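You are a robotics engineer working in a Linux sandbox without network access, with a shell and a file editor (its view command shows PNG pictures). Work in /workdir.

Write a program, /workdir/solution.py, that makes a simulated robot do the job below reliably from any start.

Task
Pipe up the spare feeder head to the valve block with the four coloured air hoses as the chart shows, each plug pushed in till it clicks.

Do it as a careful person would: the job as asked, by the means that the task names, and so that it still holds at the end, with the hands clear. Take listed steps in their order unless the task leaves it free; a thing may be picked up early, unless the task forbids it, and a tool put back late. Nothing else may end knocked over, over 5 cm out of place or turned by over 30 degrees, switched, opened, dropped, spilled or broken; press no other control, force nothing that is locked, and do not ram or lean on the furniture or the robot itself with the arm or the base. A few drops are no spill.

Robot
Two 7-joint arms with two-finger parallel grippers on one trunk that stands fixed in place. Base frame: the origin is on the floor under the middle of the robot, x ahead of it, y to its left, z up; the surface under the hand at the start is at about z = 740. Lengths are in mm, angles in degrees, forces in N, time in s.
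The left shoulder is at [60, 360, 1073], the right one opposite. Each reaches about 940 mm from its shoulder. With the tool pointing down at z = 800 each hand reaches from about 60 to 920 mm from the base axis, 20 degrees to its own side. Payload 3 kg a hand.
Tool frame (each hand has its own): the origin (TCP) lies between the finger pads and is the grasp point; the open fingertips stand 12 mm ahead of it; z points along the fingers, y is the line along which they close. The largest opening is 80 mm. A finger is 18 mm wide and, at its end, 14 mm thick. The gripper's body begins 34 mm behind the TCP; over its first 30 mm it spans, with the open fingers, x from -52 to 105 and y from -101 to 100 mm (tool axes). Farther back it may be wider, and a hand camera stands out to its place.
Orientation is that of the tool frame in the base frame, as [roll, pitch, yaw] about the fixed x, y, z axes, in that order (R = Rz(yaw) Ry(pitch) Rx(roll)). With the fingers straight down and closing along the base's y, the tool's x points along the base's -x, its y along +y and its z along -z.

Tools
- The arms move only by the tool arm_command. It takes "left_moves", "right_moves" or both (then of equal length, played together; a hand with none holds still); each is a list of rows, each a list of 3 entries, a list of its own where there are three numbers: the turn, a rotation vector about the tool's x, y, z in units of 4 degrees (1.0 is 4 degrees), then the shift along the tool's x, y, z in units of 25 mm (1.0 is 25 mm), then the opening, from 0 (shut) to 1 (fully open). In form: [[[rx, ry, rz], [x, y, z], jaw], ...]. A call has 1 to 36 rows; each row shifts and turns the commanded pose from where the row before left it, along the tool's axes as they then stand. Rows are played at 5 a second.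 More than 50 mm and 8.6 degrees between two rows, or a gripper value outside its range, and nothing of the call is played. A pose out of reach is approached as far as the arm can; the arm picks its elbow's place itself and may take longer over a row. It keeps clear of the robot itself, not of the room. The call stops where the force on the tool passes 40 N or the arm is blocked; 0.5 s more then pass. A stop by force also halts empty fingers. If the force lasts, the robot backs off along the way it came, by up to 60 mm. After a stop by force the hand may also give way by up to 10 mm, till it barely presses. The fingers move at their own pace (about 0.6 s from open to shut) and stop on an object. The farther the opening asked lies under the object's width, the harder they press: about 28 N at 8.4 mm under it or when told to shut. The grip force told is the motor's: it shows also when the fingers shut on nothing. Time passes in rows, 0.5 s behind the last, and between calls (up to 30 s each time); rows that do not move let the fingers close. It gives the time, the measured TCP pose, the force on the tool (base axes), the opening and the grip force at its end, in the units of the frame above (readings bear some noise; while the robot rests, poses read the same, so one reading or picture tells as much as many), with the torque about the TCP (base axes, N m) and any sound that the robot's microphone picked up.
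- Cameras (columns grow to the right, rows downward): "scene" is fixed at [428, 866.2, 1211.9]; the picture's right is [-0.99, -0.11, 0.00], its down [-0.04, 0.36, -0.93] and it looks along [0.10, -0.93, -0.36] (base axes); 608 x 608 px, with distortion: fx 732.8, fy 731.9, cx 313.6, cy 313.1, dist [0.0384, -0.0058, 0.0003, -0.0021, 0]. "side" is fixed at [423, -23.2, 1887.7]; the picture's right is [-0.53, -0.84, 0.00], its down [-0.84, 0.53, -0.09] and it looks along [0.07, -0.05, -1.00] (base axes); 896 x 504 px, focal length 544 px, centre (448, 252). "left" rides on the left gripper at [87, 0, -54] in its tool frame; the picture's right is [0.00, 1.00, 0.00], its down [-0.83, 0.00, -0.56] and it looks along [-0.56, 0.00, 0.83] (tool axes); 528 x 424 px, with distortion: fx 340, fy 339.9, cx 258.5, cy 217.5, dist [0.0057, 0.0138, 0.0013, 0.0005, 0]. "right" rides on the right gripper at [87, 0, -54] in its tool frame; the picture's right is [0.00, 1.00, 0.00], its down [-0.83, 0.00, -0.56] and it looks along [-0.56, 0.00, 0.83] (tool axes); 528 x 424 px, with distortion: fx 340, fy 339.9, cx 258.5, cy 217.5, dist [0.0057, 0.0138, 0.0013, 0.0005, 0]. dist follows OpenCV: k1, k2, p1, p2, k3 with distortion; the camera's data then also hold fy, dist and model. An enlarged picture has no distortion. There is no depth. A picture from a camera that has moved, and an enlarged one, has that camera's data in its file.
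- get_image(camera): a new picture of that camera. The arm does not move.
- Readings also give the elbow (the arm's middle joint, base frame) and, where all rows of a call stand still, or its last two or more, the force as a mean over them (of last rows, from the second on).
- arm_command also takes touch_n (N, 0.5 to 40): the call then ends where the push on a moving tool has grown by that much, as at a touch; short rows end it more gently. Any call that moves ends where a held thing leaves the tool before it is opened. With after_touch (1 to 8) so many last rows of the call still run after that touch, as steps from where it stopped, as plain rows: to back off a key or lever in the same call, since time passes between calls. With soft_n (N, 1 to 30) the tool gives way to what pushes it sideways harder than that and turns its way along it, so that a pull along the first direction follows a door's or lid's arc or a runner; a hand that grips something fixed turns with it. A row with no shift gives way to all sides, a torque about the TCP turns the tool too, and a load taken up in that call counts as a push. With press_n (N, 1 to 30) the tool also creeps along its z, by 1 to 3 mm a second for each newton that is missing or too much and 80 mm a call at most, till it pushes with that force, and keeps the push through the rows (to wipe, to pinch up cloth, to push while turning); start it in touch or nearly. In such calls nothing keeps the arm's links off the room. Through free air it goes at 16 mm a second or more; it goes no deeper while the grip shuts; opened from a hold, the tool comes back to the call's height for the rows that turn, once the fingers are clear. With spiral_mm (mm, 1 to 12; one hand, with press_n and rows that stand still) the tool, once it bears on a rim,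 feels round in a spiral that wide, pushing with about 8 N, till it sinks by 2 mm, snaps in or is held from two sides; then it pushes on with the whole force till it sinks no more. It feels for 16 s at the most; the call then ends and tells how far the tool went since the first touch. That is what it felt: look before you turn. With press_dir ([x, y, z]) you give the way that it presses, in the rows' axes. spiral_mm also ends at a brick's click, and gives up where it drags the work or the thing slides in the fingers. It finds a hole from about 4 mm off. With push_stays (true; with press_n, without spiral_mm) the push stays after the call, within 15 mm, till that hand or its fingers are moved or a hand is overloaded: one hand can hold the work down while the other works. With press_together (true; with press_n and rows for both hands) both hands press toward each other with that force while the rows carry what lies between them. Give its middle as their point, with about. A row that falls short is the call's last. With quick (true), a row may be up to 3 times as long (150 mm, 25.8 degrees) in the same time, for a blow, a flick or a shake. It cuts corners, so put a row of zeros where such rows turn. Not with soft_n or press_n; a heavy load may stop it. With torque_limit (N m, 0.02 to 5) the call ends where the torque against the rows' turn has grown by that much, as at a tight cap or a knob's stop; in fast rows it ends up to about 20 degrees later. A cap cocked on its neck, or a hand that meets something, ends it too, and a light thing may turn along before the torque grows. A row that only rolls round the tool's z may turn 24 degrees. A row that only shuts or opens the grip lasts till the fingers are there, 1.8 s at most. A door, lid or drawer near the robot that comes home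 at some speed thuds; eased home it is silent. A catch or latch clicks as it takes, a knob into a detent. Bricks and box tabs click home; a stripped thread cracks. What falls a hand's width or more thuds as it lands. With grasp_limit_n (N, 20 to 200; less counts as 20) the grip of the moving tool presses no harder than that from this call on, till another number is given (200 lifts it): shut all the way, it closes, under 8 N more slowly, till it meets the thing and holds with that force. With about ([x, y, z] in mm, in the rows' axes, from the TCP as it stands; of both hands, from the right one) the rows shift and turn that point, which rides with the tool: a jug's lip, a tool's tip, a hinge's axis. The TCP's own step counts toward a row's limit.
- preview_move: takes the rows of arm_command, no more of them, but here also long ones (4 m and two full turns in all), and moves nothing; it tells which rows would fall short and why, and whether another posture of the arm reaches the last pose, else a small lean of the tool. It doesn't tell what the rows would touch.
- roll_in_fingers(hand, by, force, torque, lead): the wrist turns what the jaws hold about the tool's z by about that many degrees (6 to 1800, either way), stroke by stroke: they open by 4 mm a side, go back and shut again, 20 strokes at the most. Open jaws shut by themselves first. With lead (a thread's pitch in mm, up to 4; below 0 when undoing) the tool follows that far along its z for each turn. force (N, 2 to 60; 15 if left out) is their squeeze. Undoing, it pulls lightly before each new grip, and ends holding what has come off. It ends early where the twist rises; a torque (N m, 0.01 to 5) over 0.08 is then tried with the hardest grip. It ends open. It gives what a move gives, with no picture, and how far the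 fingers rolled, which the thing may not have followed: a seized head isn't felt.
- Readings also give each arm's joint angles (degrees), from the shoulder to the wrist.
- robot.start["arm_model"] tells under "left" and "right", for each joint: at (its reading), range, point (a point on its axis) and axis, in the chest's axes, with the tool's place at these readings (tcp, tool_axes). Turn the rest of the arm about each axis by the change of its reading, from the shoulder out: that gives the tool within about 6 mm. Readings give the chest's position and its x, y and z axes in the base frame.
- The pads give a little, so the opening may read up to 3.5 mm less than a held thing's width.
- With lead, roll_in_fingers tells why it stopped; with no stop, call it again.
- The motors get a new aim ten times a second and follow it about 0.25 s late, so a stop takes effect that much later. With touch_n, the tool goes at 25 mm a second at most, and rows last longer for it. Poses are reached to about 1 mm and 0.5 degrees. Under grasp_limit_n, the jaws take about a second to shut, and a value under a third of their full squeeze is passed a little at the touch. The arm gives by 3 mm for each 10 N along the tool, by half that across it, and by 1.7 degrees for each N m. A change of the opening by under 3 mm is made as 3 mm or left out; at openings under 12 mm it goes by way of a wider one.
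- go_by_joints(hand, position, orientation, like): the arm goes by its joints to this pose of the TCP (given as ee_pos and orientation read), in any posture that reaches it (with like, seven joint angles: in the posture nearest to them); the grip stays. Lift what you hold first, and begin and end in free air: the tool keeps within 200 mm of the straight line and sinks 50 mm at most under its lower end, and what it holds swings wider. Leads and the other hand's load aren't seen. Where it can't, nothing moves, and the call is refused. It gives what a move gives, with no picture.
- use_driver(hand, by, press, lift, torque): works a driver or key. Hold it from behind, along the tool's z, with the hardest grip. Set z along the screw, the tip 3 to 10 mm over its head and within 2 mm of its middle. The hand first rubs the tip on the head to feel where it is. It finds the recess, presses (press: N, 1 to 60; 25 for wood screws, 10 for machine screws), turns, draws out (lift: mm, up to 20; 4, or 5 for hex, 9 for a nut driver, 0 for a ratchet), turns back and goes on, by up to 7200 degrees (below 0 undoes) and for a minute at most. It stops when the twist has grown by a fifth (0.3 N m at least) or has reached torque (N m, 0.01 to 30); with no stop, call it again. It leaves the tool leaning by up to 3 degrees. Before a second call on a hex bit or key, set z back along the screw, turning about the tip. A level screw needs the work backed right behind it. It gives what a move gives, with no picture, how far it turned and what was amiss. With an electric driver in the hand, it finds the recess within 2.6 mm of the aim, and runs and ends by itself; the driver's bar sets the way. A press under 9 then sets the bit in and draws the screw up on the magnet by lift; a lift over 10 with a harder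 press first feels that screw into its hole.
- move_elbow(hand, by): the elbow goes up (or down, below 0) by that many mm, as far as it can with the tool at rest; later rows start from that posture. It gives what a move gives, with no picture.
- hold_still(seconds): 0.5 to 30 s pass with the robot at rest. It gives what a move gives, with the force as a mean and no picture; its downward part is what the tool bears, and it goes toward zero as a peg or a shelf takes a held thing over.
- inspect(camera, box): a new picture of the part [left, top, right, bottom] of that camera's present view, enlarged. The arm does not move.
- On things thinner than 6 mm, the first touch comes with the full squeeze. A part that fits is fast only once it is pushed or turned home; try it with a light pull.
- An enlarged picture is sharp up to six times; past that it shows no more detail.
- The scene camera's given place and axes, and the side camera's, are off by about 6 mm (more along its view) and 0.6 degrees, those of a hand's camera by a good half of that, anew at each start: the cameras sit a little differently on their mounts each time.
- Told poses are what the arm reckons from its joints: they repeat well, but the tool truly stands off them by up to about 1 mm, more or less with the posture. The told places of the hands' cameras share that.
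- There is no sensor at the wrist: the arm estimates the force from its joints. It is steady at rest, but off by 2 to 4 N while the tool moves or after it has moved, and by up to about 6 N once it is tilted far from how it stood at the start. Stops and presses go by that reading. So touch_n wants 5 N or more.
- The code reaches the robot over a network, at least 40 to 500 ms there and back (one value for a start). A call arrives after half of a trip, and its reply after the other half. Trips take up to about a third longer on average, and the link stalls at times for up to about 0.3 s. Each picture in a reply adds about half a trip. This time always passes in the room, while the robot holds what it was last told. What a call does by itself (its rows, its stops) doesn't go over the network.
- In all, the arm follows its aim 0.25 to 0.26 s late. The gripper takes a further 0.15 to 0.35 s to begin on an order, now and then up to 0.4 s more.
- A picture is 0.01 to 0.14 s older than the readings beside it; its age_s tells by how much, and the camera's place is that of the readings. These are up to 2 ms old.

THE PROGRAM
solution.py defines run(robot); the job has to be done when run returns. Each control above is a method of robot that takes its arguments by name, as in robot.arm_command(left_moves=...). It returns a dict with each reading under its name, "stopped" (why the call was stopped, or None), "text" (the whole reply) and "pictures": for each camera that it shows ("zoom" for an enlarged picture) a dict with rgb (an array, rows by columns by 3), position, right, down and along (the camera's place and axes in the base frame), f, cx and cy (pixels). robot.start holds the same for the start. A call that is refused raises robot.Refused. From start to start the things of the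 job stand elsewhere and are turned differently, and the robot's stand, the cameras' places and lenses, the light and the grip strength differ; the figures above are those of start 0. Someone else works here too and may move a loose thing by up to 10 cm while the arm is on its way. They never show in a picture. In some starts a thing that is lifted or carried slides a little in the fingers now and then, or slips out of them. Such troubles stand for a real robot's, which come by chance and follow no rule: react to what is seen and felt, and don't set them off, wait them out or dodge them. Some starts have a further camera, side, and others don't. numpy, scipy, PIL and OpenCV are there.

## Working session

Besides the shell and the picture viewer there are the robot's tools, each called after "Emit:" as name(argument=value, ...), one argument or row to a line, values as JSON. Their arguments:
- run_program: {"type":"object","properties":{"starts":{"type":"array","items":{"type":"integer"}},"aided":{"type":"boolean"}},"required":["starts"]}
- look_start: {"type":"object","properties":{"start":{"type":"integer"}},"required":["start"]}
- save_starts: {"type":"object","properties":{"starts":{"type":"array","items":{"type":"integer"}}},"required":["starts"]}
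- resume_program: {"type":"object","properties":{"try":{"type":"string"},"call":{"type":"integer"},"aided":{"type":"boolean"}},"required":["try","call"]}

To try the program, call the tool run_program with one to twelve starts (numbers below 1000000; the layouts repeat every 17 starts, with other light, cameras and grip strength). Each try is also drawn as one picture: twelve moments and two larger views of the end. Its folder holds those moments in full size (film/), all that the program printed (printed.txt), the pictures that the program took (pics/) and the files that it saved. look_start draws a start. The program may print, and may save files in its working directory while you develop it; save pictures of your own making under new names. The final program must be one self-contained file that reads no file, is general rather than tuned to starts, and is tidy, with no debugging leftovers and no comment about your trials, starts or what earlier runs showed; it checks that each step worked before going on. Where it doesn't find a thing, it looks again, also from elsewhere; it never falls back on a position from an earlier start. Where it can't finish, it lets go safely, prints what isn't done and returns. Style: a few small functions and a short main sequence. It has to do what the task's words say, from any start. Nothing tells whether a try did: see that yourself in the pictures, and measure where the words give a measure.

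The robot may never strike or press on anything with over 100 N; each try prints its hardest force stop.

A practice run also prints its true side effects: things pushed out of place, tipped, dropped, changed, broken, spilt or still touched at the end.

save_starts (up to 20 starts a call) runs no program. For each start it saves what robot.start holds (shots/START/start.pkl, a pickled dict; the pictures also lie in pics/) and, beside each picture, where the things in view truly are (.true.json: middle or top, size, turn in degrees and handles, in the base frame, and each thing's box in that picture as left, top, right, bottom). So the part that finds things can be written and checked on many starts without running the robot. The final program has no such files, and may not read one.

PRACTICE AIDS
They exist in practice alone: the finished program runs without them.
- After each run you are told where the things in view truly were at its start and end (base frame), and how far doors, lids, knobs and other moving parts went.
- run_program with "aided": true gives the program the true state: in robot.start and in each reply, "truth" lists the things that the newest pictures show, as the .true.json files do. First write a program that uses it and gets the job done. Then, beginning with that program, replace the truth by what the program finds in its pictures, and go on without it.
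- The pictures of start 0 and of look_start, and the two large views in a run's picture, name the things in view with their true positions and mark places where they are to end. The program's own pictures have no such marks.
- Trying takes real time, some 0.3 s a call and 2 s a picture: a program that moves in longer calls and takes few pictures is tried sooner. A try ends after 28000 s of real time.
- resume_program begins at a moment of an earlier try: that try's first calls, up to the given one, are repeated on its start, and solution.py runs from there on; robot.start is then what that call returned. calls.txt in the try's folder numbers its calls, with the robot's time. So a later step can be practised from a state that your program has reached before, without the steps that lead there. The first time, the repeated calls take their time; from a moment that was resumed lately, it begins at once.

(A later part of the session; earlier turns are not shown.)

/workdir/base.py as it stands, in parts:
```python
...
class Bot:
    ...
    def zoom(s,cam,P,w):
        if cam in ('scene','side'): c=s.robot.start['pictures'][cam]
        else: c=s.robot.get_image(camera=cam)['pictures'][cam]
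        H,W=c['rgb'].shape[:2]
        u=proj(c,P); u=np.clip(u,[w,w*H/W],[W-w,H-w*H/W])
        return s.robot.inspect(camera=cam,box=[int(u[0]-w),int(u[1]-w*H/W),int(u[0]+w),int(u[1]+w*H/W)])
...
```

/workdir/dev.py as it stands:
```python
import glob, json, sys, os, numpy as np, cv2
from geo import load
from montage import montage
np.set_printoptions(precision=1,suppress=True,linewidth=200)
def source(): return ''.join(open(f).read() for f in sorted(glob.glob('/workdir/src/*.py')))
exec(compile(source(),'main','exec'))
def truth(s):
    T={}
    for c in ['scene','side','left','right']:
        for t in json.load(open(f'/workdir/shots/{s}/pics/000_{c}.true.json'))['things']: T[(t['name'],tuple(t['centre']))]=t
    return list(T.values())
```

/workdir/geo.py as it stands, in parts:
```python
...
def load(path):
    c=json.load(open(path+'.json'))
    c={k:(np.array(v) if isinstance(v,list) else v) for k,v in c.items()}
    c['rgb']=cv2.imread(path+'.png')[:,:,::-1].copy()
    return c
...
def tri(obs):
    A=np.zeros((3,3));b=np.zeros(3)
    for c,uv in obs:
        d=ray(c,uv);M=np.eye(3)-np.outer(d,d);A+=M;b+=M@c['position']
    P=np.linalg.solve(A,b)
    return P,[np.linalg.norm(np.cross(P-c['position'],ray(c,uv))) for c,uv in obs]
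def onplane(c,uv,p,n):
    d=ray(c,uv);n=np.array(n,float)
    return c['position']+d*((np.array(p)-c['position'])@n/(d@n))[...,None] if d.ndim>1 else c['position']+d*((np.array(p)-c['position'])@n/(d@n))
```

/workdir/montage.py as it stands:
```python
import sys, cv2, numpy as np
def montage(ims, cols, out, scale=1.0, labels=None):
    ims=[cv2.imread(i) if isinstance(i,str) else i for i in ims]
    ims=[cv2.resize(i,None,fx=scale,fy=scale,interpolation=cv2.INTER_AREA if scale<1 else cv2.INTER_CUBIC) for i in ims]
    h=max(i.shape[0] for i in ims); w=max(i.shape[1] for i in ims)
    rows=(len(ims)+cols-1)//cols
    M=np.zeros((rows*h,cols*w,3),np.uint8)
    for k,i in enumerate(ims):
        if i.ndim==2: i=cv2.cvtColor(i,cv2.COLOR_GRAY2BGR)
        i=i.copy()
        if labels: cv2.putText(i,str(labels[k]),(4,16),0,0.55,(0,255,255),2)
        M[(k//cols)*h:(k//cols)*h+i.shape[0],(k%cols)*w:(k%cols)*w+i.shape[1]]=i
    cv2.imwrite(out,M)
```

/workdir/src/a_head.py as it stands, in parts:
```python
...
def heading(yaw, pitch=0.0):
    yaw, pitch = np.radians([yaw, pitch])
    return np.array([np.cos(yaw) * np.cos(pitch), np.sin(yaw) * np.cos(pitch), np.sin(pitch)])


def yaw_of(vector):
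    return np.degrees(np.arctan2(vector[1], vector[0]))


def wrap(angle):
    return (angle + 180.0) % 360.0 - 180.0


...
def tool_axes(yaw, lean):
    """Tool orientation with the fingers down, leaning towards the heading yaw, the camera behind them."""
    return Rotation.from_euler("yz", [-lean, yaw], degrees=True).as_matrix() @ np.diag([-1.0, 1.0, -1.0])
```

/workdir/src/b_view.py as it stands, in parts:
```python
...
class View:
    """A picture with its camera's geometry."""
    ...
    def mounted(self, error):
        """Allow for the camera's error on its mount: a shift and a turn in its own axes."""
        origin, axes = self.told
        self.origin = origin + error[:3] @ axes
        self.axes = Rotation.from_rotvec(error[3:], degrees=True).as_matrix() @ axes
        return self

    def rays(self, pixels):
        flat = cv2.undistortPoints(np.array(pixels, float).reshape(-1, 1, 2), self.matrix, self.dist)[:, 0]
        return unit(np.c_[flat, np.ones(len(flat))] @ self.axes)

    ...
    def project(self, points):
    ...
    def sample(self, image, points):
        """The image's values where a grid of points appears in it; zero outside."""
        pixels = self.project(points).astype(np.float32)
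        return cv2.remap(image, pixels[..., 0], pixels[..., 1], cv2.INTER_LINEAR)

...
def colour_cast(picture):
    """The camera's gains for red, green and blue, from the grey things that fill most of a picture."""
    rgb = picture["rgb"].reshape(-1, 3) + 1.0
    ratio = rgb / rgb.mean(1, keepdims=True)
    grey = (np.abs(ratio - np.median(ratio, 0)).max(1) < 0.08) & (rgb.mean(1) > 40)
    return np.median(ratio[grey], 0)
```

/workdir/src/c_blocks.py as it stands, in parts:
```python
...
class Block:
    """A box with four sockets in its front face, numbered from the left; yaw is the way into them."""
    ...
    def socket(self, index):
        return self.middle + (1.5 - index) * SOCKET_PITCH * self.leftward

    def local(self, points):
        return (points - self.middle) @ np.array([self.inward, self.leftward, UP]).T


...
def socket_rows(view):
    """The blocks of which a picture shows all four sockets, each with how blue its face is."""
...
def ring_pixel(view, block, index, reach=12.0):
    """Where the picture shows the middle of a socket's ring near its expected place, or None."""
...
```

Emit:
run_program(
  starts=[0],
)

```text
start 0: the program ran to its end; ended at 31 s after 27 calls; force stops 0; side effects: none; picture: runs/008_start0/film.png
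truly, at the start (base frame, mm): red air hose middle [479.0, -89.0, 743.0]; red hose plug middle [600.0, -83.0, 747.0], turned -109.0 degrees; red hose plug middle [570.0, -168.0, 747.0], turned -109.0 degrees; blue air hose middle [529.0, 296.0, 743.0]; blue hose plug middle [636.0, 241.0, 747.0], turned -139.0 degrees; blue hose plug middle [567.0, 182.0, 747.0], turned -139.0 degrees; yellow air hose middle [460.0, 48.0, 743.0]; yellow hose plug middle [579.0, 62.0, 747.0], turned -105.0 degrees; yellow hose plug middle [556.0, -25.0, 747.0], turned -105.0 degrees; green air hose middle [392.0, -397.0, 743.0]; green hose plug middle [495.0, -333.0, 747.0], turned -80.0 degrees; green hose plug middle [510.0, -422.0, 747.0], turned -80.0 degrees
truly, at the end (base frame, mm): red air hose middle [479.0, -89.0, 743.0]; red hose plug middle [600.0, -83.0, 747.0], turned -109.0 degrees; red hose plug middle [570.0, -168.0, 747.0], turned -109.0 degrees; blue air hose middle [529.0, 296.0, 743.0]; blue hose plug middle [636.0, 241.0, 747.0], turned -139.0 degrees; blue hose plug middle [567.0, 182.0, 747.0], turned -139.0 degrees; yellow air hose middle [460.0, 48.0, 743.0]; yellow hose plug middle [579.0, 62.0, 747.0], turned -105.0 degrees; yellow hose plug middle [556.0, -25.0, 747.0], turned -105.0 degrees; green air hose middle [392.0, -397.0, 743.0]; green hose plug middle [495.0, -333.0, 747.0], turned -80.0 degrees; green hose plug middle [510.0, -422.0, 747.0], turned -80.0 degrees
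{'stopped': None, 'text': 'left hand would fall short: row 2 (row 2: the arm is stretched; short by 302.0 mm and 12.0 degrees; no clear posture reaches the last pose from here)', 'left hand would fall short': 'row 2 (row 2: the arm is stretched; short by 302.0 mm and 12.0 degrees; no clear posture reaches the last pose from here)', 'pictures': {}} 0.3742489814758301
{'stopped': None, 'text': 'every row is in reach', 'every row is in reach': '', 'pictures': {}} 0.13067913055419922
{'stopped': None, 'text': 'every row is in reach', 'every row is in reach': '', 'pictures': {}} 0.12263989448547363
{'stopped': None, 'text': 'left hand would fall short: row 2 (row 2: joint 2, 7 at its end (1 is at the shoulder); short by 72.0 mm and 36.0 degrees; another posture of the arm reaches the last pose)', 'left hand would fall short': 'row 2 (row 2: joint 2, 7 at its end (1 is at the shoulder); short by 72.0 mm and 36.0 degrees; another posture of the arm reaches the last pose)', 'pictures': {}} 0.35914158821105957
{'stopped': None, 'text': 'every row is in reach', 'every row is in reach': '', 'pictures': {}} 0.12182497978210449
left t 2.3 [520.5 230.1 999.7] err [ 0.5  0.1 -0.3] [-0.1 -0.2  0.1] F [1.1, 1.7, 3.1] open 13.8 None  wall 0.7
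right t 6.0 [ 520.1 -149.9 1060.1] err [0.1 0.1 0.1] [0.  0.  0.3] F [1.7, -4.6, -0.7] open 80.0 None  wall 1.8
left t 10.1 [520.2 230.  999.7] err [ 0.2  0.  -0.3] [ 0.   0.1 -0.1] F [1.2, 1.2, 4.8] open 13.8 None  wall 1.5
left t 13.8 [ 449.2  399.8 1100.3] err [-0.8 -0.2  0.3] [-0.2 -0.3 -0. ] F [1.8, 0.5, 3.1] open 13.8 None  wall 1.7
right t 16.0 [ 518.9 -400.5  999.8] err [-1.1 -0.5 -0.2] [-0.  -0.1 -0.1] F [2.4, -1.9, -0.9] open 80.0 None  wall 1.3
right t 17.4 [ 630.1 -380.3  930.2] err [ 0.1 -0.3  0.2] [ 0.2 -0.   0.3] F [0.2, -2.2, -2.3] open 80.0 None  wall 0.7
right t 19.4 [ 519.4 -399.7 1000.3] err [-0.6  0.3  0.3] [ 0.1 -0.3  0.2] F [3.8, -3.2, -1.3] open 80.0 None  wall 0.8
right t 24.6 [ 519.9 -160.3  929.9] err [-0.1 -0.3 -0.1] [-0.1  0.  -0.2] F [2.0, -4.4, 2.5] open 80.0 None  wall 2.8
right t 27.6 [ 619.9 -181.  1060.2] err [-0.1 -1.   0.2] [ 0.1  0.1 -0.1] F [-1.8, -0.9, -3.1] open 80.0 None  wall 1.3
right t 30.4 [ 429.3 -179.9 1060.1] err [-0.7  0.1  0.1] [-0.  -0.2  0.1] F [3.0, -0.9, -0.5] open 80.0 None  wall 1.3
```

```bash
cd /workdir; head -5 runs/008_start0/printed.txt | cut -c1-900; python3 -c "
from montage import *
import glob
fs=sorted(glob.glob('runs/008_start0/pics/*zoom.png'))+sorted(glob.glob('runs/008_start0/pics/*right.png'))[-1:]
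montage(fs,3,'v/a.png',1,[f[-13:-4] for f in fs])"
```

```text
{'stopped': None, 'text': 'left hand would fall short: row 2 (row 2: the arm is stretched; short by 302.0 mm and 12.0 degrees; no clear posture reaches the last pose from here)', 'left hand would fall short': 'row 2 (row 2: the arm is stretched; short by 302.0 mm and 12.0 degrees; no clear posture reaches the last pose from here)', 'pictures': {}} 0.3742489814758301
{'stopped': None, 'text': 'every row is in reach', 'every row is in reach': '', 'pictures': {}} 0.13067913055419922
{'stopped': None, 'text': 'every row is in reach', 'every row is in reach': '', 'pictures': {}} 0.12263989448547363
{'stopped': None, 'text': 'left hand would fall short: row 2 (row 2: joint 2, 7 at its end (1 is at the shoulder); short by 72.0 mm and 36.0 degrees; another posture of the arm reaches the last pose)', 'left hand would fall short': 'row 2 (row 2: joint 2, 7 at its end (1 is at the shoulder); short by 72.0 mm and 36.0 degrees; another posture of the arm reaches the last pose)', 'pictures': {}} 0.35914158821105957
{'stopped': None, 'text': 'every row is in reach', 'every row is in reach': '', 'pictures': {}} 0.12182497978210449
```

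View /workdir/v/a.png

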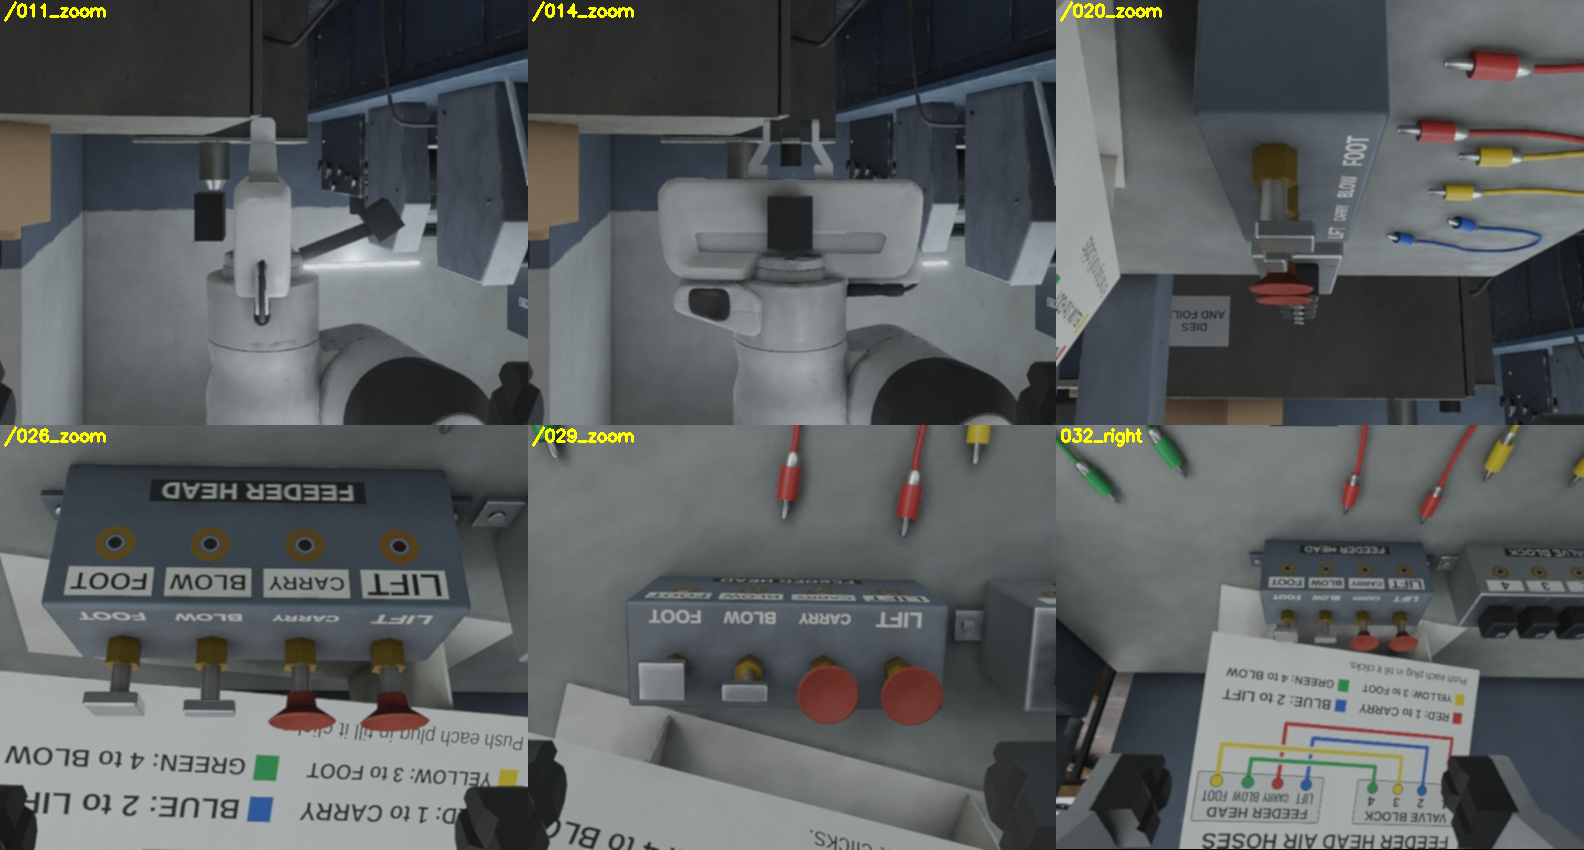

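```bash
cd /workdir; cat > t1.py <<'E'
from dev import *
from geo import onplane,tri
d='runs/008_start0/pics/'
a=load(d+'011_zoom');b=load(d+'014_zoom')
tcp=np.array([520.5,230.1,999.7])
def side(nm,uv,y=0):
    P=onplane(a,uv,tcp+[0,y,0],(0,1,0))-tcp; print(nm,'tool x %.0f z %.0f'%(-P[0],-P[2]))
side('tip',(263,118));side('fing',(251,125),-20);side('fing',(276,125),-20);side('fbase',(248,178),-30);side('fbase',(278,178),-30)
side('body',(235,192),-90);side('body',(291,192),-90);side('bodybottom',(263,180),-90)
side('box',(194,193),-15);side('box',(224,240),-15)
for uv in ((384,197),(404,218),(382,241),(361,218)): side('cam',uv,-15)
side('wrist',(207,275));side('wrist',(318,275))
tcp=np.array([520.2,230,999.7])
def front(nm,uv,y=0):
    P=onplane(b,uv,tcp+[0,y,0],(0,1,0))-tcp; print(nm,'y %.0f z %.0f'%(P[0],-P[2]))
for uv in ((235,120),(241,120),(284,120),(291,120),(222,168),(305,168)): front('fing',uv,-9)
front('body',(131,185),-20);front('body',(394,185),-20);front('box',(240,196),-52);front('box',(284,250),-52)
front('nose',(146,300),-20);front('nose',(392,290),0)
B=Block([637.8,-184.1,790],-11.3)
s=load(d+'020_zoom');f=load(d+'026_zoom');t=load(d+'029_zoom')
for nm,o in dict(cupLIFT=[(f,(395,297)),(t,(384,270))],cupCARRY=[(f,(302,296)),(t,(300,270))],foot=[(f,(113,280)),(t,(134,256))],tfl=[(f,(470,183)),(t,(418,180))],tfr=[(f,(43,177)),(t,(99,176))],tbr=[(f,(78,232)),(t,(101,280))]).items():
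    P,e=tri(o);print(nm,B.local(P)+[0,0,790],e)
g=load(d+'032_right')
for uv in ((164,208),(424,245)): print(onplane(g,uv,(0,0,840),(0,0,1)))
for s in range(17):
    print([(t['centre'],t['yaw']) for t in truth(s) if t['name']=='hose chart'],end=' ')
E
python3 t1.py
```

```text
tip tool x -2 z 16
fing tool x -11 z 9
fing tool x 8 z 9
fbase tool x -13 z -31
fbase tool x 10 z -31
body tool x -19 z -38
body tool x 17 z -38
bodybottom tool x -1 z -30
box tool x -54 z -43
box tool x -31 z -79
cam tool x 91 z -46
cam tool x 106 z -62
cam tool x 89 z -79
cam tool x 73 z -62
wrist tool x -46 z -108
wrist tool x 42 z -108
fing y 23 z 13
fing y 19 z 13
fing y -14 z 13
fing y -20 z 13
fing y 34 z -24
fing y -31 z -24
body y 101 z -36
body y -97 z -36
box y 18 z -43
box y -13 z -81
nose y 90 z -123
nose y -100 z -120
cupLIFT [ 42.6  70.2 867.6] [np.float64(0.51824720730091), np.float64(0.5182472073009093)]
cupCARRY [ 42.9  23.6 867.2] [np.float64(0.3080184450570931), np.float64(0.30801844505705683)]
foot [ 37.4 -70.2 860.7] [np.float64(0.4819490879703996), np.float64(0.48194908797033725)]
tfl [  1.9 100.4 823.5] [np.float64(0.8610101044397543), np.float64(0.8610101044397162)]
tfr [  0.3 -99.2 821.9] [np.float64(0.0638810824609246), np.float64(0.06388108246087713)]
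tbr [  68.  -101.8  823.5] [np.float64(1.1606831310187042), np.float64(1.1606831310186776)]
[ 668.5 -349.   840. ]
[843.2  -0.8 840. ]
[] [([802.0, 13.0, 913.0], -97.0)] [([869.0, 212.0, 913.0], -83.0)] [([910.0, 37.0, 913.0], -94.0)] [] [([929.0, -5.0, 913.0], -73.0)] [([814.0, -71.0, 913.0], -92.0)] [([807.0, -167.0, 913.0], -94.0)] [([793.0, -217.0, 913.0], -102.0)] [([943.0, 146.0, 913.0], -90.0)] [([892.0, -43.0, 913.0], -84.0)] [([877.0, -8.0, 913.0], -93.0)] [([885.0, -2.0, 913.0], -67.0)] [] [([777.0, 49.0, 913.0], -84.0)] [([903.0, 119.0, 913.0], -79.0)] [([870.0, -116.0, 913.0], -91.0)] 
```

```bash
cd /workdir; cat > t1.py <<'E'
from dev import *
import pickle
frames={}
for s in range(17):
    fs=sorted(glob.glob(f'runs/00[67]_start{s}/pics/00[1-9]*.png'))
    V=[];F=[]
    for f in fs[2:]:
        c=load(f[:-4]); v=View(c,colour_cast(c))
        for b,bl in socket_rows(v): (F if bl>0.11 else V).append(np.r_[b.middle,b.yaw])
    V=np.mean(V,0);F=np.mean(F,0);B=Block((V[:3]+F[:3])/2,(V[3]+F[3])/2); frames[s]=(B.middle,B.yaw)
    T=truth(s);o=f'{s} {B.middle[:2]} {B.yaw:.0f} '
    for t in T:
        if t['name']=='hose chart':
            y=t['yaw']+90;c=np.array(t['centre'])
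            o+='chart '+str([B.local(c-96*heading(y)+k*210*heading(y+90))[:2].round().astype(int).tolist() for k in (1,-1)])
    for t in sorted(T,key=lambda t:t['name']):
        if 'plug' in t['name']: l=B.local(np.array(t['centre'])); o+=f" {t['name'][0]}({l[0]:.0f},{l[1]:.0f},{t['yaw']+90-B.yaw:.0f})"
    print(o)
pickle.dump(frames,open('frames.pkl','wb'))
E
python3 t1.py
```

```text
0 [663.3 -59.7] -12  b(-88,289,-37) b(-143,217,-37) g(-109,-302,22) g(-76,-386,22) r(-57,-36,-7) r(-69,-125,-7) y(-107,102,-3) y(-112,12,-3)
1 [566.9  97.7] 3 chart [[172, 127], [101, -287]] b(-143,333,-31) b(-190,257,-31) g(-131,-306,30) g(-85,-383,30) r(-77,-141,-31) r(-123,-219,-31) y(-135,159,-28) y(-176,79,-28)
2 [634.8 160.2] 11 chart [[160, 222], [129, -197]] b(7,373,-33) b(-43,298,-33) g(-21,-232,-21) g(-53,-317,-21) r(-34,31,-19) r(-62,-54,-18) y(-134,149,4) y(-147,40,-6)
3 [649.  117.2] 8 chart [[197, 109], [109, -302]] b(-172,324,-30) b(-217,247,-30) g(11,-267,-12) g(-8,-354,-12) r(-74,-135,-29) r(-119,-213,-29) y(-53,201,17) y(-27,116,17)
4 [710.1  -7. ] -14  b(-186,353,-19) b(-214,269,-19) g(-121,-311,-5) g(-129,-401,-5) r(-30,-67,-3) r(-34,-157,-3) y(-128,103,-15) y(-150,16,-15)
5 [692.9  24.7] 4 chart [[92, 138], [189, -271]] b(48,375,-16) b(24,288,-16) g(-111,-205,-10) g(-126,-294,-10) r(-15,41,-17) r(-41,-45,-17) y(-174,43,32) y(-126,-33,32)
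6 [535.1  24.4] 1 chart [[192, 116], [172, -304]] b(-61,392,-28) b(-103,314,-28) g(-77,-316,-14) g(-99,-402,-14) r(-73,-141,12) r(-54,-229,12) y(-129,159,-7) y(-139,70,-7)
7 [ 553.7 -119.8] -2 chart [[167, 174], [150, -246]] b(43,408,20) b(74,324,20) g(-44,-215,-1) g(-46,-304,-1) r(-100,11,19) r(-72,-74,19) y(-44,169,-1) y(-46,80,-1)
8 [ 620.1 -191.5] -14 chart [[72, 223], [84, -197]] b(-199,305,8) b(-187,216,8) g(-139,-267,25) g(-102,-348,25) r(-87,-135,21) r(-55,-219,21) y(-30,106,-5) y(-39,17,-5)
9 [745.2  41.2] 9 chart [[152, 294], [83, -121]] b(-56,320,2) b(-54,231,2) g(-23,-358,12) g(-4,-446,12) r(-18,-88,-32) r(-65,-165,-32) y(-126,180,-16) y(-152,93,-16)
10 [673.9 -33.6] -4 chart [[87, 196], [161, -217]] b(15,425,-35) b(-36,350,-35) g(-189,-250,1) g(-187,-339,2) r(-57,23,-19) r(-86,-63,-19) y(-139,90,-1) y(-138,1,-2)
11 [648.3 -41.5] -5 chart [[121, 260], [137, -160]] b(-109,357,9) b(-96,269,9) g(-179,-213,-3) g(-184,-302,-3) r(-38,-153,-24) r(-74,-236,-24) y(-181,130,4) y(-175,41,4)
12 [676.5  33.9] 14 chart [[66, 107], [131, -308]] b(-113,383,-14) b(-135,296,-14) g(-104,-296,27) g(-63,-375,27) r(-129,-81,19) r(-100,-167,19) y(-46,186,-7) y(-58,97,-7)
13 [777.7  15.6] 10  b(-161,377,-33) b(-210,301,-33) g(-111,-211,-24) g(-147,-293,-24) r(-38,-23,1) r(-38,-113,1) y(-157,108,14) y(-135,21,14)
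14 [590.   94.5] 5 chart [[82, 147], [91, -273]] b(-69,312,40) b(-10,244,40) g(-132,-231,19) g(-103,-317,19) r(-109,1,17) r(-82,-85,17) y(-131,174,33) y(-81,100,34)
15 [662.   32.6] 13 chart [[165, 244], [152, -176]] b(-33,347,10) b(-18,259,10) g(13,-340,-31) g(-34,-418,-31) r(-88,-78,-28) r(-130,-157,-28) y(-195,67,-2) y(-201,-22,-3)
16 [666.4  20.8] -4 chart [[105, 83], [130, -336]] b(-21,348,36) b(31,274,36) g(-144,-244,27) g(-103,-324,27) r(-5,-13,-24) r(-41,-96,-24) y(-186,107,31) y(-138,30,30)
```

```bash
cd /workdir; cat > t2.py <<'E'
from dev import *
import pickle
frames=pickle.load(open('frames.pkl','rb'))
out=[]
for s in range(17):
    B=Block(*frames[s])
    a,b=np.meshgrid(np.arange(120,-450,-1.),np.arange(600,-600,-1.),indexing='ij')
    grid=B.middle*[1,1,0]+744*UP+a[...,None]*B.inward+b[...,None]*B.leftward
    fs=sorted(glob.glob(f'runs/00[67]_start{s}/pics/00[1-9]*.png'))[:2]
    im=np.zeros(a.shape+(3,),np.float32);best=np.full(a.shape,1e9)
    for f in fs:
        c=load(f[:-4]); v=View(c,colour_cast(c))
        p=v.sample(v.rgb,grid);d=np.linalg.norm(grid-v.origin,axis=2)+1e9*(p.sum(2)==0)
        im[d<best]=p[d<best];best=np.minimum(best,d)
    im=np.clip(im[...,::-1]*1.3,0,255).astype(np.uint8).copy()
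    for r in (120,270,420): cv2.line(im,(0,r),(1200,r),(255,0,255),1)
    out.append(im)
montage(out[:16],4,'v/a.png',0.37,list(range(16)))
E
python3 t2.py
```

```text
(no output)
```

View /workdir/v/a.png

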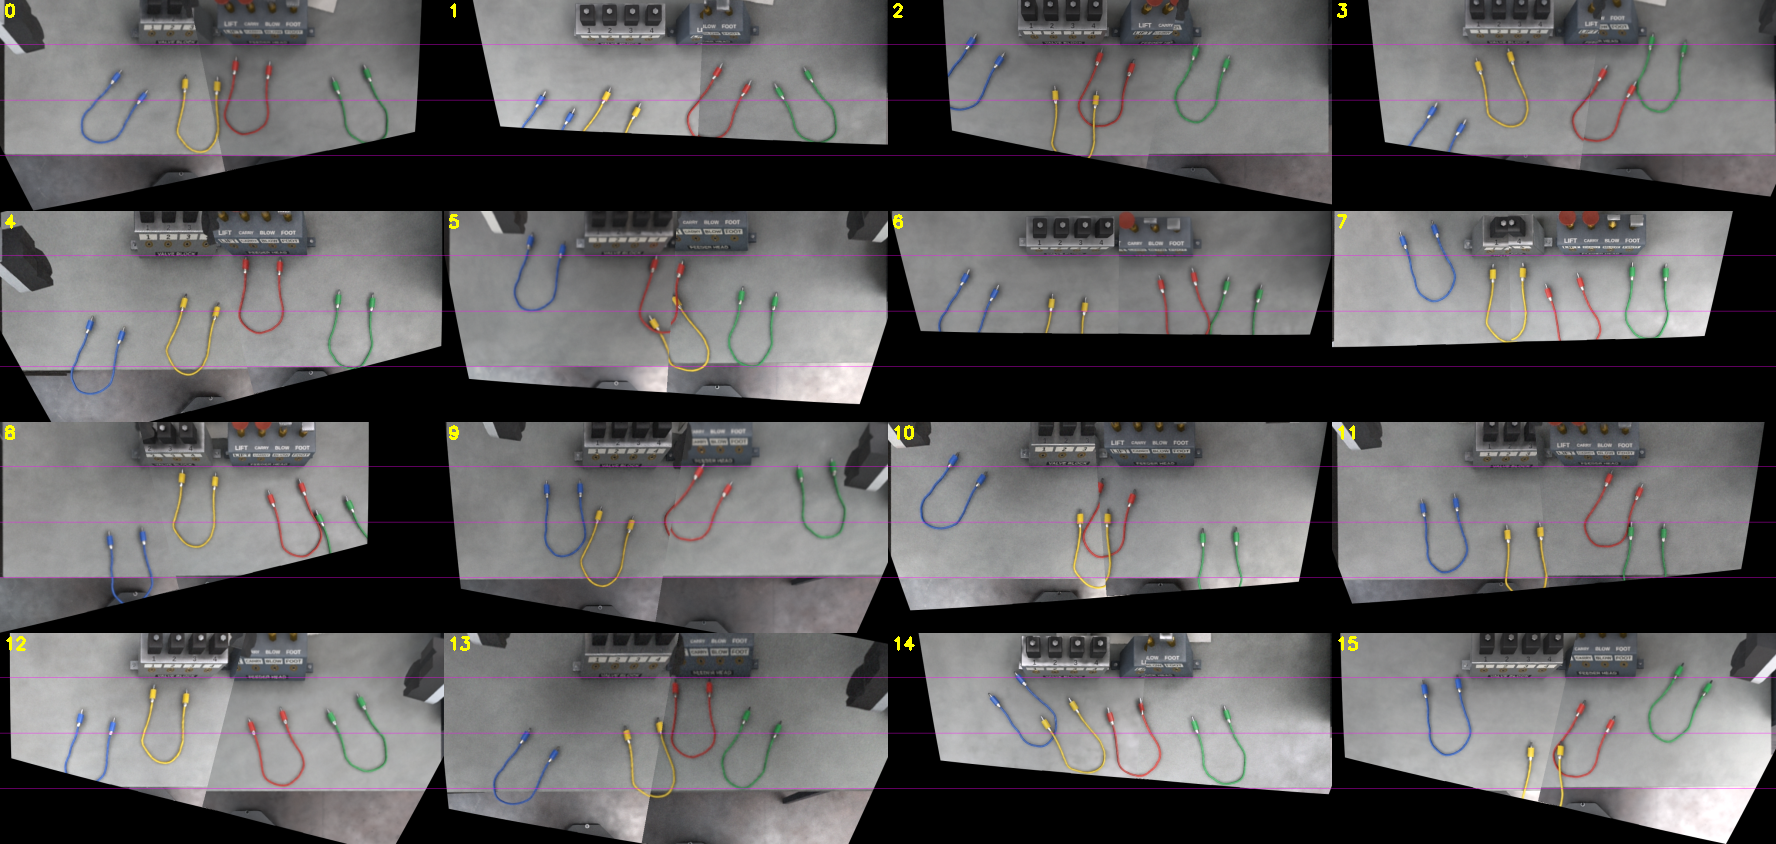

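```bash
cd /workdir; cat > src/d_arm.py <<'E'

# ---------------------------------------------------------------- the arms

class Trouble(Exception):
    """A step did not work out."""


class Pose:
    """A place of the TCP, with the hand's yaw and lean as in tool_axes."""

    def __init__(self, place, yaw, lean):
        self.place, self.yaw, self.lean = np.array(place, float), float(yaw), float(lean)
        self.axes = tool_axes(yaw, lean)

    def shifted(self, by):
        return Pose(self.place + by, self.yaw, self.lean)

    def at_height(self, z):
        return self.shifted((z - self.place[2]) * UP)

    def steps_to(self, goal, step, turn=7.0):
        swing = np.hypot(goal.yaw - self.yaw, goal.lean - self.lean)
        count = int(np.ceil(max(np.linalg.norm(goal.place - self.place) / step, swing / turn, 1)))
        return [Pose(self.place + k * (goal.place - self.place), self.yaw + k * (goal.yaw - self.yaw),
                     self.lean + k * (goal.lean - self.lean)) for k in np.arange(1, count + 1) / count]


class Arm:
    """One arm with its gripper and camera; aim is the pose that it was last told."""

    def __init__(self, robot, hand):
        self.robot, self.hand, self.side = robot, hand, 1 if hand == "left" else -1
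        self.gains, self.mount = colour_cast(robot.start["pictures"][hand]), np.zeros(6)
        self.aim, self.gap = Pose(np.zeros(3), 0, 0), robot.start[hand + "_opening"]
        self.note(robot.start)
        self.aim = self.pose

    def note(self, reply):
        axes = Rotation.from_euler("xyz", reply[self.hand + "_orientation"], degrees=True).as_matrix()
        yaw = self.aim.yaw + wrap(yaw_of(axes[:, 1]) - 90 - self.aim.yaw)
        self.pose = Pose(reply[self.hand + "_ee_pos"], yaw, np.degrees(np.arctan2(-axes[2, 0], -axes[2, 2])))
        self.pose.axes = axes
        self.force = np.array(reply.get(self.hand + "_mean force", reply[self.hand + "_contact_force"]), float)
        self.opening, self.stopped = reply[self.hand + "_opening"], reply["stopped"]

    def path(self, goals, step, turn=7.0):
        poses = [self.aim]
        for goal in goals:
            poses += poses[-1].steps_to(goal, step, turn)
        return poses

    def rows(self, poses):
        return [[(Rotation.from_matrix(a.axes.T @ b.axes).as_rotvec(degrees=True) / 4).tolist(),
                 ((b.place - a.place) @ a.axes / 25).tolist(), self.gap / 80] for a, b in zip(poses, poses[1:])]

    def move(self, *goals, step=40.0, rest=0, **options):
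        """Go through the goals, then stand still for some rows; False if the move was stopped."""
        poses = self.path(goals, step)
        poses += poses[-1:] * rest
        for first in range(0, len(poses) - 1, 36):
            part = poses[first:first + 37]
            self.note(self.robot.arm_command(**{self.hand + "_moves": self.rows(part)}, **options))
            self.aim = self.pose if self.stopped or "press_n" in options else part[-1]
            if self.stopped:
                return False
        return True

    def go(self, *goals, **options):
        """Move through free air."""
        if not self.move(*goals, **options) or np.linalg.norm(self.pose.place - self.aim.place) > 6:
            self.aim = self.pose
            raise Trouble(f"the {self.hand} hand did not arrive: {self.stopped}")

    def set_gap(self, gap):
        self.gap = gap
        self.move(rest=2)

    def reaches(self, *goals):
        poses = self.path(goals, 400.0, 45.0)
        try:
            return "fall short" not in self.robot.preview_move(**{self.hand + "_moves": self.rows(poses)})["text"]
        except self.robot.Refused:
            return False

    def look(self):
        return View(self.robot.get_image(camera=self.hand)["pictures"][self.hand], self.gains).mounted(self.mount)

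    def look_closely(self, view, point, width):
        """An enlarged picture, about width mm wide, of the place where the present view shows a point."""
        half = width / 2 * view.matrix[0, 0] / ((point - view.origin) @ view.axes[2]) * view.size / view.size[0]
        half = np.minimum(half, view.size / 2)
        middle = np.clip(view.project(point), half, view.size - half)
        box = np.r_[middle - half, middle + half].round().astype(int).tolist()
        return View(self.robot.inspect(camera=self.hand, box=box)["pictures"]["zoom"], self.gains).mounted(self.mount)

E
cat > src/e_find.py <<'E'

# ---------------------------------------------------------------- finding the blocks

def find_blocks(arms):
    """Look over the bench until both blocks have been seen: the valve block and the blue-grey feeder head."""
    found = {}
    for x, y, yaw in ((450, 190, -10), (400, 230, 15), (400, 190, -35), (520, 190, -10)):
        for arm in arms:
            arm.go(Pose([x, arm.side * y, 1010], arm.side * yaw, 12), rest=1)
            for block, blueness in socket_rows(arm.look()):
                found.setdefault(blueness > 0.115, block)
        if len(found) == 2:
            return found[False], found[True]
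    raise Trouble("the valve block and the feeder head were not both found")


def bench_frame(blocks):
    """A frame midway between the blocks' faces, at the bench's top."""
    middle = (blocks[0].middle + blocks[1].middle) / 2
    return Block([middle[0], middle[1], BENCH_Z], (blocks[0].yaw + blocks[1].yaw) / 2)


def rest_pose(arm, bench):
    return Pose([400, arm.side * 400 + 0.5 * np.clip(bench.middle[1], -100, 100), 1100], 0, 0)


def measure_blocks(arms, blocks):
    """Look at the sockets from several sides; fit the blocks' places and the cameras' mounts to these views."""
    bench, sightings = bench_frame(blocks), []
    for arm in arms:
        arm.go(rest_pose(arm, bench))
    for number, arm in enumerate(arms):
        near, far = sorted(blocks, key=lambda block: -arm.side * bench.local(block.middle)[1])
        for block, swing, lean, back, z in ((near, 35, 5, 70, 930), (near, -35, 25, 110, 885), (near, 0, 20, 60, 885),
                                            (far, 0, 20, 90, 885), (bench, 0, -10, 50, 1000)):
            yaw = block.yaw + arm.side * swing
            pose = Pose(block.middle - back * heading(yaw) - 30 * abs(swing) / 35 * block.inward, yaw, lean).at_height(z)
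            if arm.reaches(pose):
                arm.go(pose, rest=2)
                view = arm.look()
                for which, index in itertools.product(range(2), range(4)):
                    pixel = ring_pixel(view, blocks[which], index)
                    if pixel is not None:
                        sightings.append((number, view, which, index, pixel))
        arm.go(rest_pose(arm, bench))
    return fit_blocks(arms, blocks, sightings)


def fit_blocks(arms, blocks, sightings):
    def unpack(x):
        return [Block(x[i:i + 3], x[i + 3]) for i in (0, 4)], x[8:].reshape(2, 6)

    def misses(x):
        fitted, mounts = unpack(x)
        out = [mounts / [4, 4, 4, 0.4, 0.4, 0.4] * 0.5, (x[[2, 6]] - SOCKET_Z) * 0.5]
        for number, view, which, index, pixel in sightings:
            view.mounted(mounts[number])
            out.append(np.cross(fitted[which].socket(index) - view.origin, view.rays(pixel)[0]) / 2)
        return np.concatenate([np.ravel(part) for part in out])

    seen = [(number, which) for number, _, which, _, _ in sightings]
    if any(sum(pair[axis] == value for pair in seen) < 8 for axis in (0, 1) for value in (0, 1)):
        raise Trouble("too few sockets were seen")
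    start = np.r_[blocks[0].middle, blocks[0].yaw, blocks[1].middle, blocks[1].yaw, np.zeros(12)]
    fit = least_squares(misses, start, loss="soft_l1", f_scale=0.5)
    fitted, mounts = unpack(fit.x)
    for arm, mount in zip(arms, mounts):
        arm.mount = mount
    print("DBG fit", len(sightings), np.round(fit.x, 2), "rms", 2 * np.sqrt(np.mean(fit.fun[14:] ** 2) * 3))
    return fitted

E
cat > mk.py <<'E'
import glob,sys
src=''.join(open(f).read() for f in sorted(glob.glob('/workdir/src/*.py')))
for a in sys.argv[1:]: src+='\n'+open(a).read()
open('/workdir/solution.py','w').write(src)
E
cat > exp1.py <<'E'
import pickle
np.set_printoptions(precision=2,suppress=True,linewidth=200)
def run(robot):
    arms=[Arm(robot,h) for h in HANDS]
    blocks=measure_blocks(arms,find_blocks(arms)); bench=bench_frame(blocks)
    def at(i,l,z): return bench.middle+i*bench.inward+l*bench.leftward+(z-BENCH_Z)*UP
    arms[0].go(Pose(at(-200,40,1040),bench.yaw,45),rest=1); v=arms[0].look()
    arms[0].look_closely(v,at(200,0,1000),600)
    arms[0].go(rest_pose(arms[0],bench))
    views=[]
    for a in arms:
        a.go(Pose(at(-110,a.side*220,1110),bench.yaw,-25),rest=1); views.append(a.look())
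    pickle.dump(dict(blocks=[(b.middle,b.yaw) for b in blocks],mounts=[a.mount for a in arms],gains=[a.gains for a in arms]),open('cal.pkl','wb'))
E
python3 mk.py exp1.py
```

```text
(no output)
```

Emit:
run_program(
  starts=[0,5,8,13],
)

```text
start 0: the program ran to its end; ended at 58 s after 46 calls; force stops 0; side effects: none; picture: runs/009_start0/film.png
truly, at the start (base frame, mm): red air hose middle [479.0, -89.0, 743.0]; red hose plug middle [600.0, -83.0, 747.0], turned -109.0 degrees; red hose plug middle [570.0, -168.0, 747.0], turned -109.0 degrees; blue air hose middle [529.0, 296.0, 743.0]; blue hose plug middle [636.0, 241.0, 747.0], turned -139.0 degrees; blue hose plug middle [567.0, 182.0, 747.0], turned -139.0 degrees; yellow air hose middle [460.0, 48.0, 743.0]; yellow hose plug middle [579.0, 62.0, 747.0], turned -105.0 degrees; yellow hose plug middle [556.0, -25.0, 747.0], turned -105.0 degrees; green air hose middle [392.0, -397.0, 743.0]; green hose plug middle [495.0, -333.0, 747.0], turned -80.0 degrees; green hose plug middle [510.0, -422.0, 747.0], turned -80.0 degrees
truly, at the end (base frame, mm): red air hose middle [479.0, -89.0, 743.0]; red hose plug middle [600.0, -83.0, 747.0], turned -109.0 degrees; red hose plug middle [570.0, -168.0, 747.0], turned -109.0 degrees; blue air hose middle [529.0, 296.0, 743.0]; blue hose plug middle [636.0, 241.0, 747.0], turned -139.0 degrees; blue hose plug middle [567.0, 182.0, 747.0], turned -139.0 degrees; yellow air hose middle [460.0, 48.0, 743.0]; yellow hose plug middle [579.0, 62.0, 747.0], turned -105.0 degrees; yellow hose plug middle [556.0, -25.0, 747.0], turned -105.0 degrees; green air hose middle [392.0, -397.0, 743.0]; green hose plug middle [495.0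, -333.0, 747.0], turned -80.0 degrees; green hose plug middle [510.0, -422.0, 747.0], turned -80.0 degrees; hose chart middle [866.0, -222.0, 913.0], turned -117.0 degrees
DBG fit 39 [ 689.23   64.1   789.77  -11.59  637.66 -182.03  789.95  -12.09    2.13   -1.06   -4.36    0.29    0.03   -0.07   -0.81   -0.84    7.35    0.21   -0.53    0.07] rms 0.767101125451518

start 5: the program crashed; ended at 0 s after 1 calls; force stops 0; side effects: none; picture: runs/009_start5/film.png
truly, at the start (base frame, mm): red air hose middle [556.0, 34.0, 750.0]; red hose plug middle [675.0, 65.0, 747.0], turned -103.0 degrees; red hose plug middle [655.0, -23.0, 747.0], turned -103.0 degrees; blue air hose middle [599.0, 381.0, 743.0]; blue hose plug middle [718.0, 402.0, 747.0], turned -102.0 degrees; blue hose plug middle [699.0, 314.0, 747.0], turned -102.0 degrees; yellow air hose middle [451.0, -45.0, 743.0]; yellow hose plug middle [517.0, 57.0, 747.0], turned -54.0 degrees; yellow hose plug middle [569.0, -16.0, 747.0], turned -54.0 degrees; green air hose middle [479.0, -219.0, 743.0]; green hose plug middle [595.0, -187.0, 747.0], turned -96.0 degrees; green hose plug middle [585.0, -277.0, 747.0], turned -96.0 degrees; hose chart middle [929.0, -5.0, 913.0], turned -73.0 degrees
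truly, at the end (base frame, mm): red air hose middle [556.0, 34.0, 750.0]; red hose plug middle [675.0, 65.0, 747.0], turned -103.0 degrees; red hose plug middle [655.0, -23.0, 747.0], turned -103.0 degrees; blue air hose middle [599.0, 381.0, 743.0]; blue hose plug middle [718.0, 402.0, 747.0], turned -102.0 degrees; blue hose plug middle [699.0, 314.0, 747.0], turned -102.0 degrees; yellow air hose middle [451.0, -45.0, 743.0]; yellow hose plug middle [517.0, 57.0, 747.0], turned -54.0 degrees; yellow hose plug middle [569.0, -16.0, 747.0], turned -54.0 degrees; green air hose middle [479.0, -219.0, 743.0]; green hose plug middle [595.0, -187.0, 747.0], turned -96.0 degrees; green hose plug middle [585.0, -277.0, 747.0], turned -96.0 degrees; hose chart middle [929.0, -5.0, 913.0], turned -73.0 degrees
Traceback (most recent call last):
  File "solution.py", line 338, in run
    blocks=measure_blocks(arms,find_blocks(arms)); bench=bench_frame(blocks)
                               ~~~~~~~~~~~^^^^^^
  File "solution.py", line 270, in find_blocks
    arm.go(Pose([x, arm.side * y, 1010], arm.side * yaw, 12), rest=1)
    ~~~~~~^^^^^^^^^^^^^^^^^^^^^^^^^^^^^^^^^^^^^^^^^^^^^^^^^^^^^^^^^^^
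  File "solution.py", line 236, in go
    if not self.move(*goals, **options) or np.linalg.norm(self.pose.place - self.aim.place) > 6:
           ~~~~~~~~~^^^^^^^^^^^^^^^^^^^
  File "solution.py", line 228, in move
    self.note(self.robot.arm_command(**{self.hand + "_moves": self.rows(part)}, **options))
              ~~~~~~~~~~~~~~~~~~~~~~^^^^^^^^^^^^^^^^^^^^^^^^^^^^^^^^^^^^^^^^^^^^^^^^^^^^^^
Refused: 1.00125 is not a number from 0 to 1

start 8: the program ran to its end; ended at 63 s after 46 calls; force stops 0; side effects: none; picture: runs/009_start8/film.png
truly, at the start (base frame, mm): red air hose middle [398.0, -357.0, 743.0]; red hose plug middle [504.0, -302.0, 747.0], turned -83.0 degrees; red hose plug middle [515.0, -391.0, 747.0], turned -83.0 degrees; blue air hose middle [383.0, 120.0, 741.0]; blue hose plug middle [499.0, 152.0, 747.0], turned -96.0 degrees; blue hose plug middle [489.0, 63.0, 747.0], turned -96.0 degrees; yellow air hose middle [495.0, -86.0, 743.0]; yellow hose plug middle [616.0, -81.0, 747.0], turned -109.0 degrees; yellow hose plug middle [586.0, -166.0, 747.0], turned -109.0 degrees; green air hose middle [321.0, -483.0, 743.0]; green hose plug middle [422.0, -418.0, 747.0], turned -79.0 degrees; green hose plug middle [439.0, -506.0, 747.0], turned -79.0 degrees; hose chart middle [793.0, -217.0, 913.0], turned -102.0 degrees
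truly, at the end (base frame, mm): red air hose middle [398.0, -357.0, 743.0]; red hose plug middle [504.0, -302.0, 747.0], turned -83.0 degrees; red hose plug middle [515.0, -391.0, 747.0], turned -83.0 degrees; blue air hose middle [383.0, 120.0, 741.0]; blue hose plug middle [499.0, 152.0, 747.0], turned -96.0 degrees; blue hose plug middle [489.0, 63.0, 747.0], turned -96.0 degrees; yellow air hose middle [495.0, -86.0, 743.0]; yellow hose plug middle [616.0, -81.0, 747.0], turned -109.0 degrees; yellow hose plug middle [586.0, -166.0, 747.0], turned -109.0 degrees; green air hose middle [321.0, -483.0, 743.0]; green hose plug middle [422.0, -418.0, 747.0], turned -79.0 degrees; green hose plug middle [439.0, -506.0, 747.0], turned -79.0 degrees; hose chart middle [793.0, -217.0, 913.0], turned -102.0 degrees
DBG fit 42 [ 650.2   -71.5   789.68  -13.25  592.25 -315.77  789.75  -13.61    1.1    -1.78    4.05    0.3     0.07    0.09   -0.17    0.75   -2.59   -0.03    0.12    0.05] rms 0.7710754376753254

start 13: the program crashed; ended at 47 s after 38 calls; force stops 0; side effects: none; picture: runs/009_start13/film.png
truly, at the start (base frame, mm): red air hose middle [642.0, -79.0, 743.0]; red hose plug middle [744.0, -14.0, 747.0], turned -79.0 degrees; red hose plug middle [760.0, -102.0, 747.0], turned -79.0 degrees; blue air hose middle [432.0, 360.0, 743.0]; blue hose plug middle [553.0, 358.0, 747.0], turned -113.0 degrees; blue hose plug middle [518.0, 275.0, 747.0], turned -113.0 degrees; yellow air hose middle [520.0, 7.0, 743.0]; yellow hose plug middle [604.0, 94.0, 747.0], turned -66.0 degrees; yellow hose plug middle [641.0, 12.0, 747.0], turned -66.0 degrees; green air hose middle [587.0, -229.0, 743.0]; green hose plug middle [706.0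, -212.0, 747.0], turned -104.0 degrees; green hose plug middle [685.0, -299.0, 747.0], turned -104.0 degrees
truly, at the end (base frame, mm): red air hose middle [642.0, -79.0, 743.0]; red hose plug middle [744.0, -14.0, 747.0], turned -79.0 degrees; red hose plug middle [760.0, -102.0, 747.0], turned -79.0 degrees; blue air hose middle [432.0, 360.0, 743.0]; blue hose plug middle [553.0, 358.0, 747.0], turned -113.0 degrees; blue hose plug middle [518.0, 275.0, 747.0], turned -113.0 degrees; yellow air hose middle [520.0, 7.0, 743.0]; yellow hose plug middle [604.0, 94.0, 747.0], turned -66.0 degrees; yellow hose plug middle [641.0, 12.0, 747.0], turned -66.0 degrees; green air hose middle [587.0, -229.0, 743.0]; green hose plug middle [706.0, -212.0, 747.0], turned -104.0 degrees; green hose plug middle [685.0, -299.0, 747.0], turned -104.0 degrees
Traceback (most recent call last):
  File "solution.py", line 338, in run
    blocks=measure_blocks(arms,find_blocks(arms)); bench=bench_frame(blocks)
  File "solution.py", line 307, in measure_blocks
    return fit_blocks(arms, blocks, sightings)
  File "solution.py", line 324, in fit_blocks
    raise Trouble("too few sockets were seen")
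<run_path>.Trouble: too few sockets were seen
```

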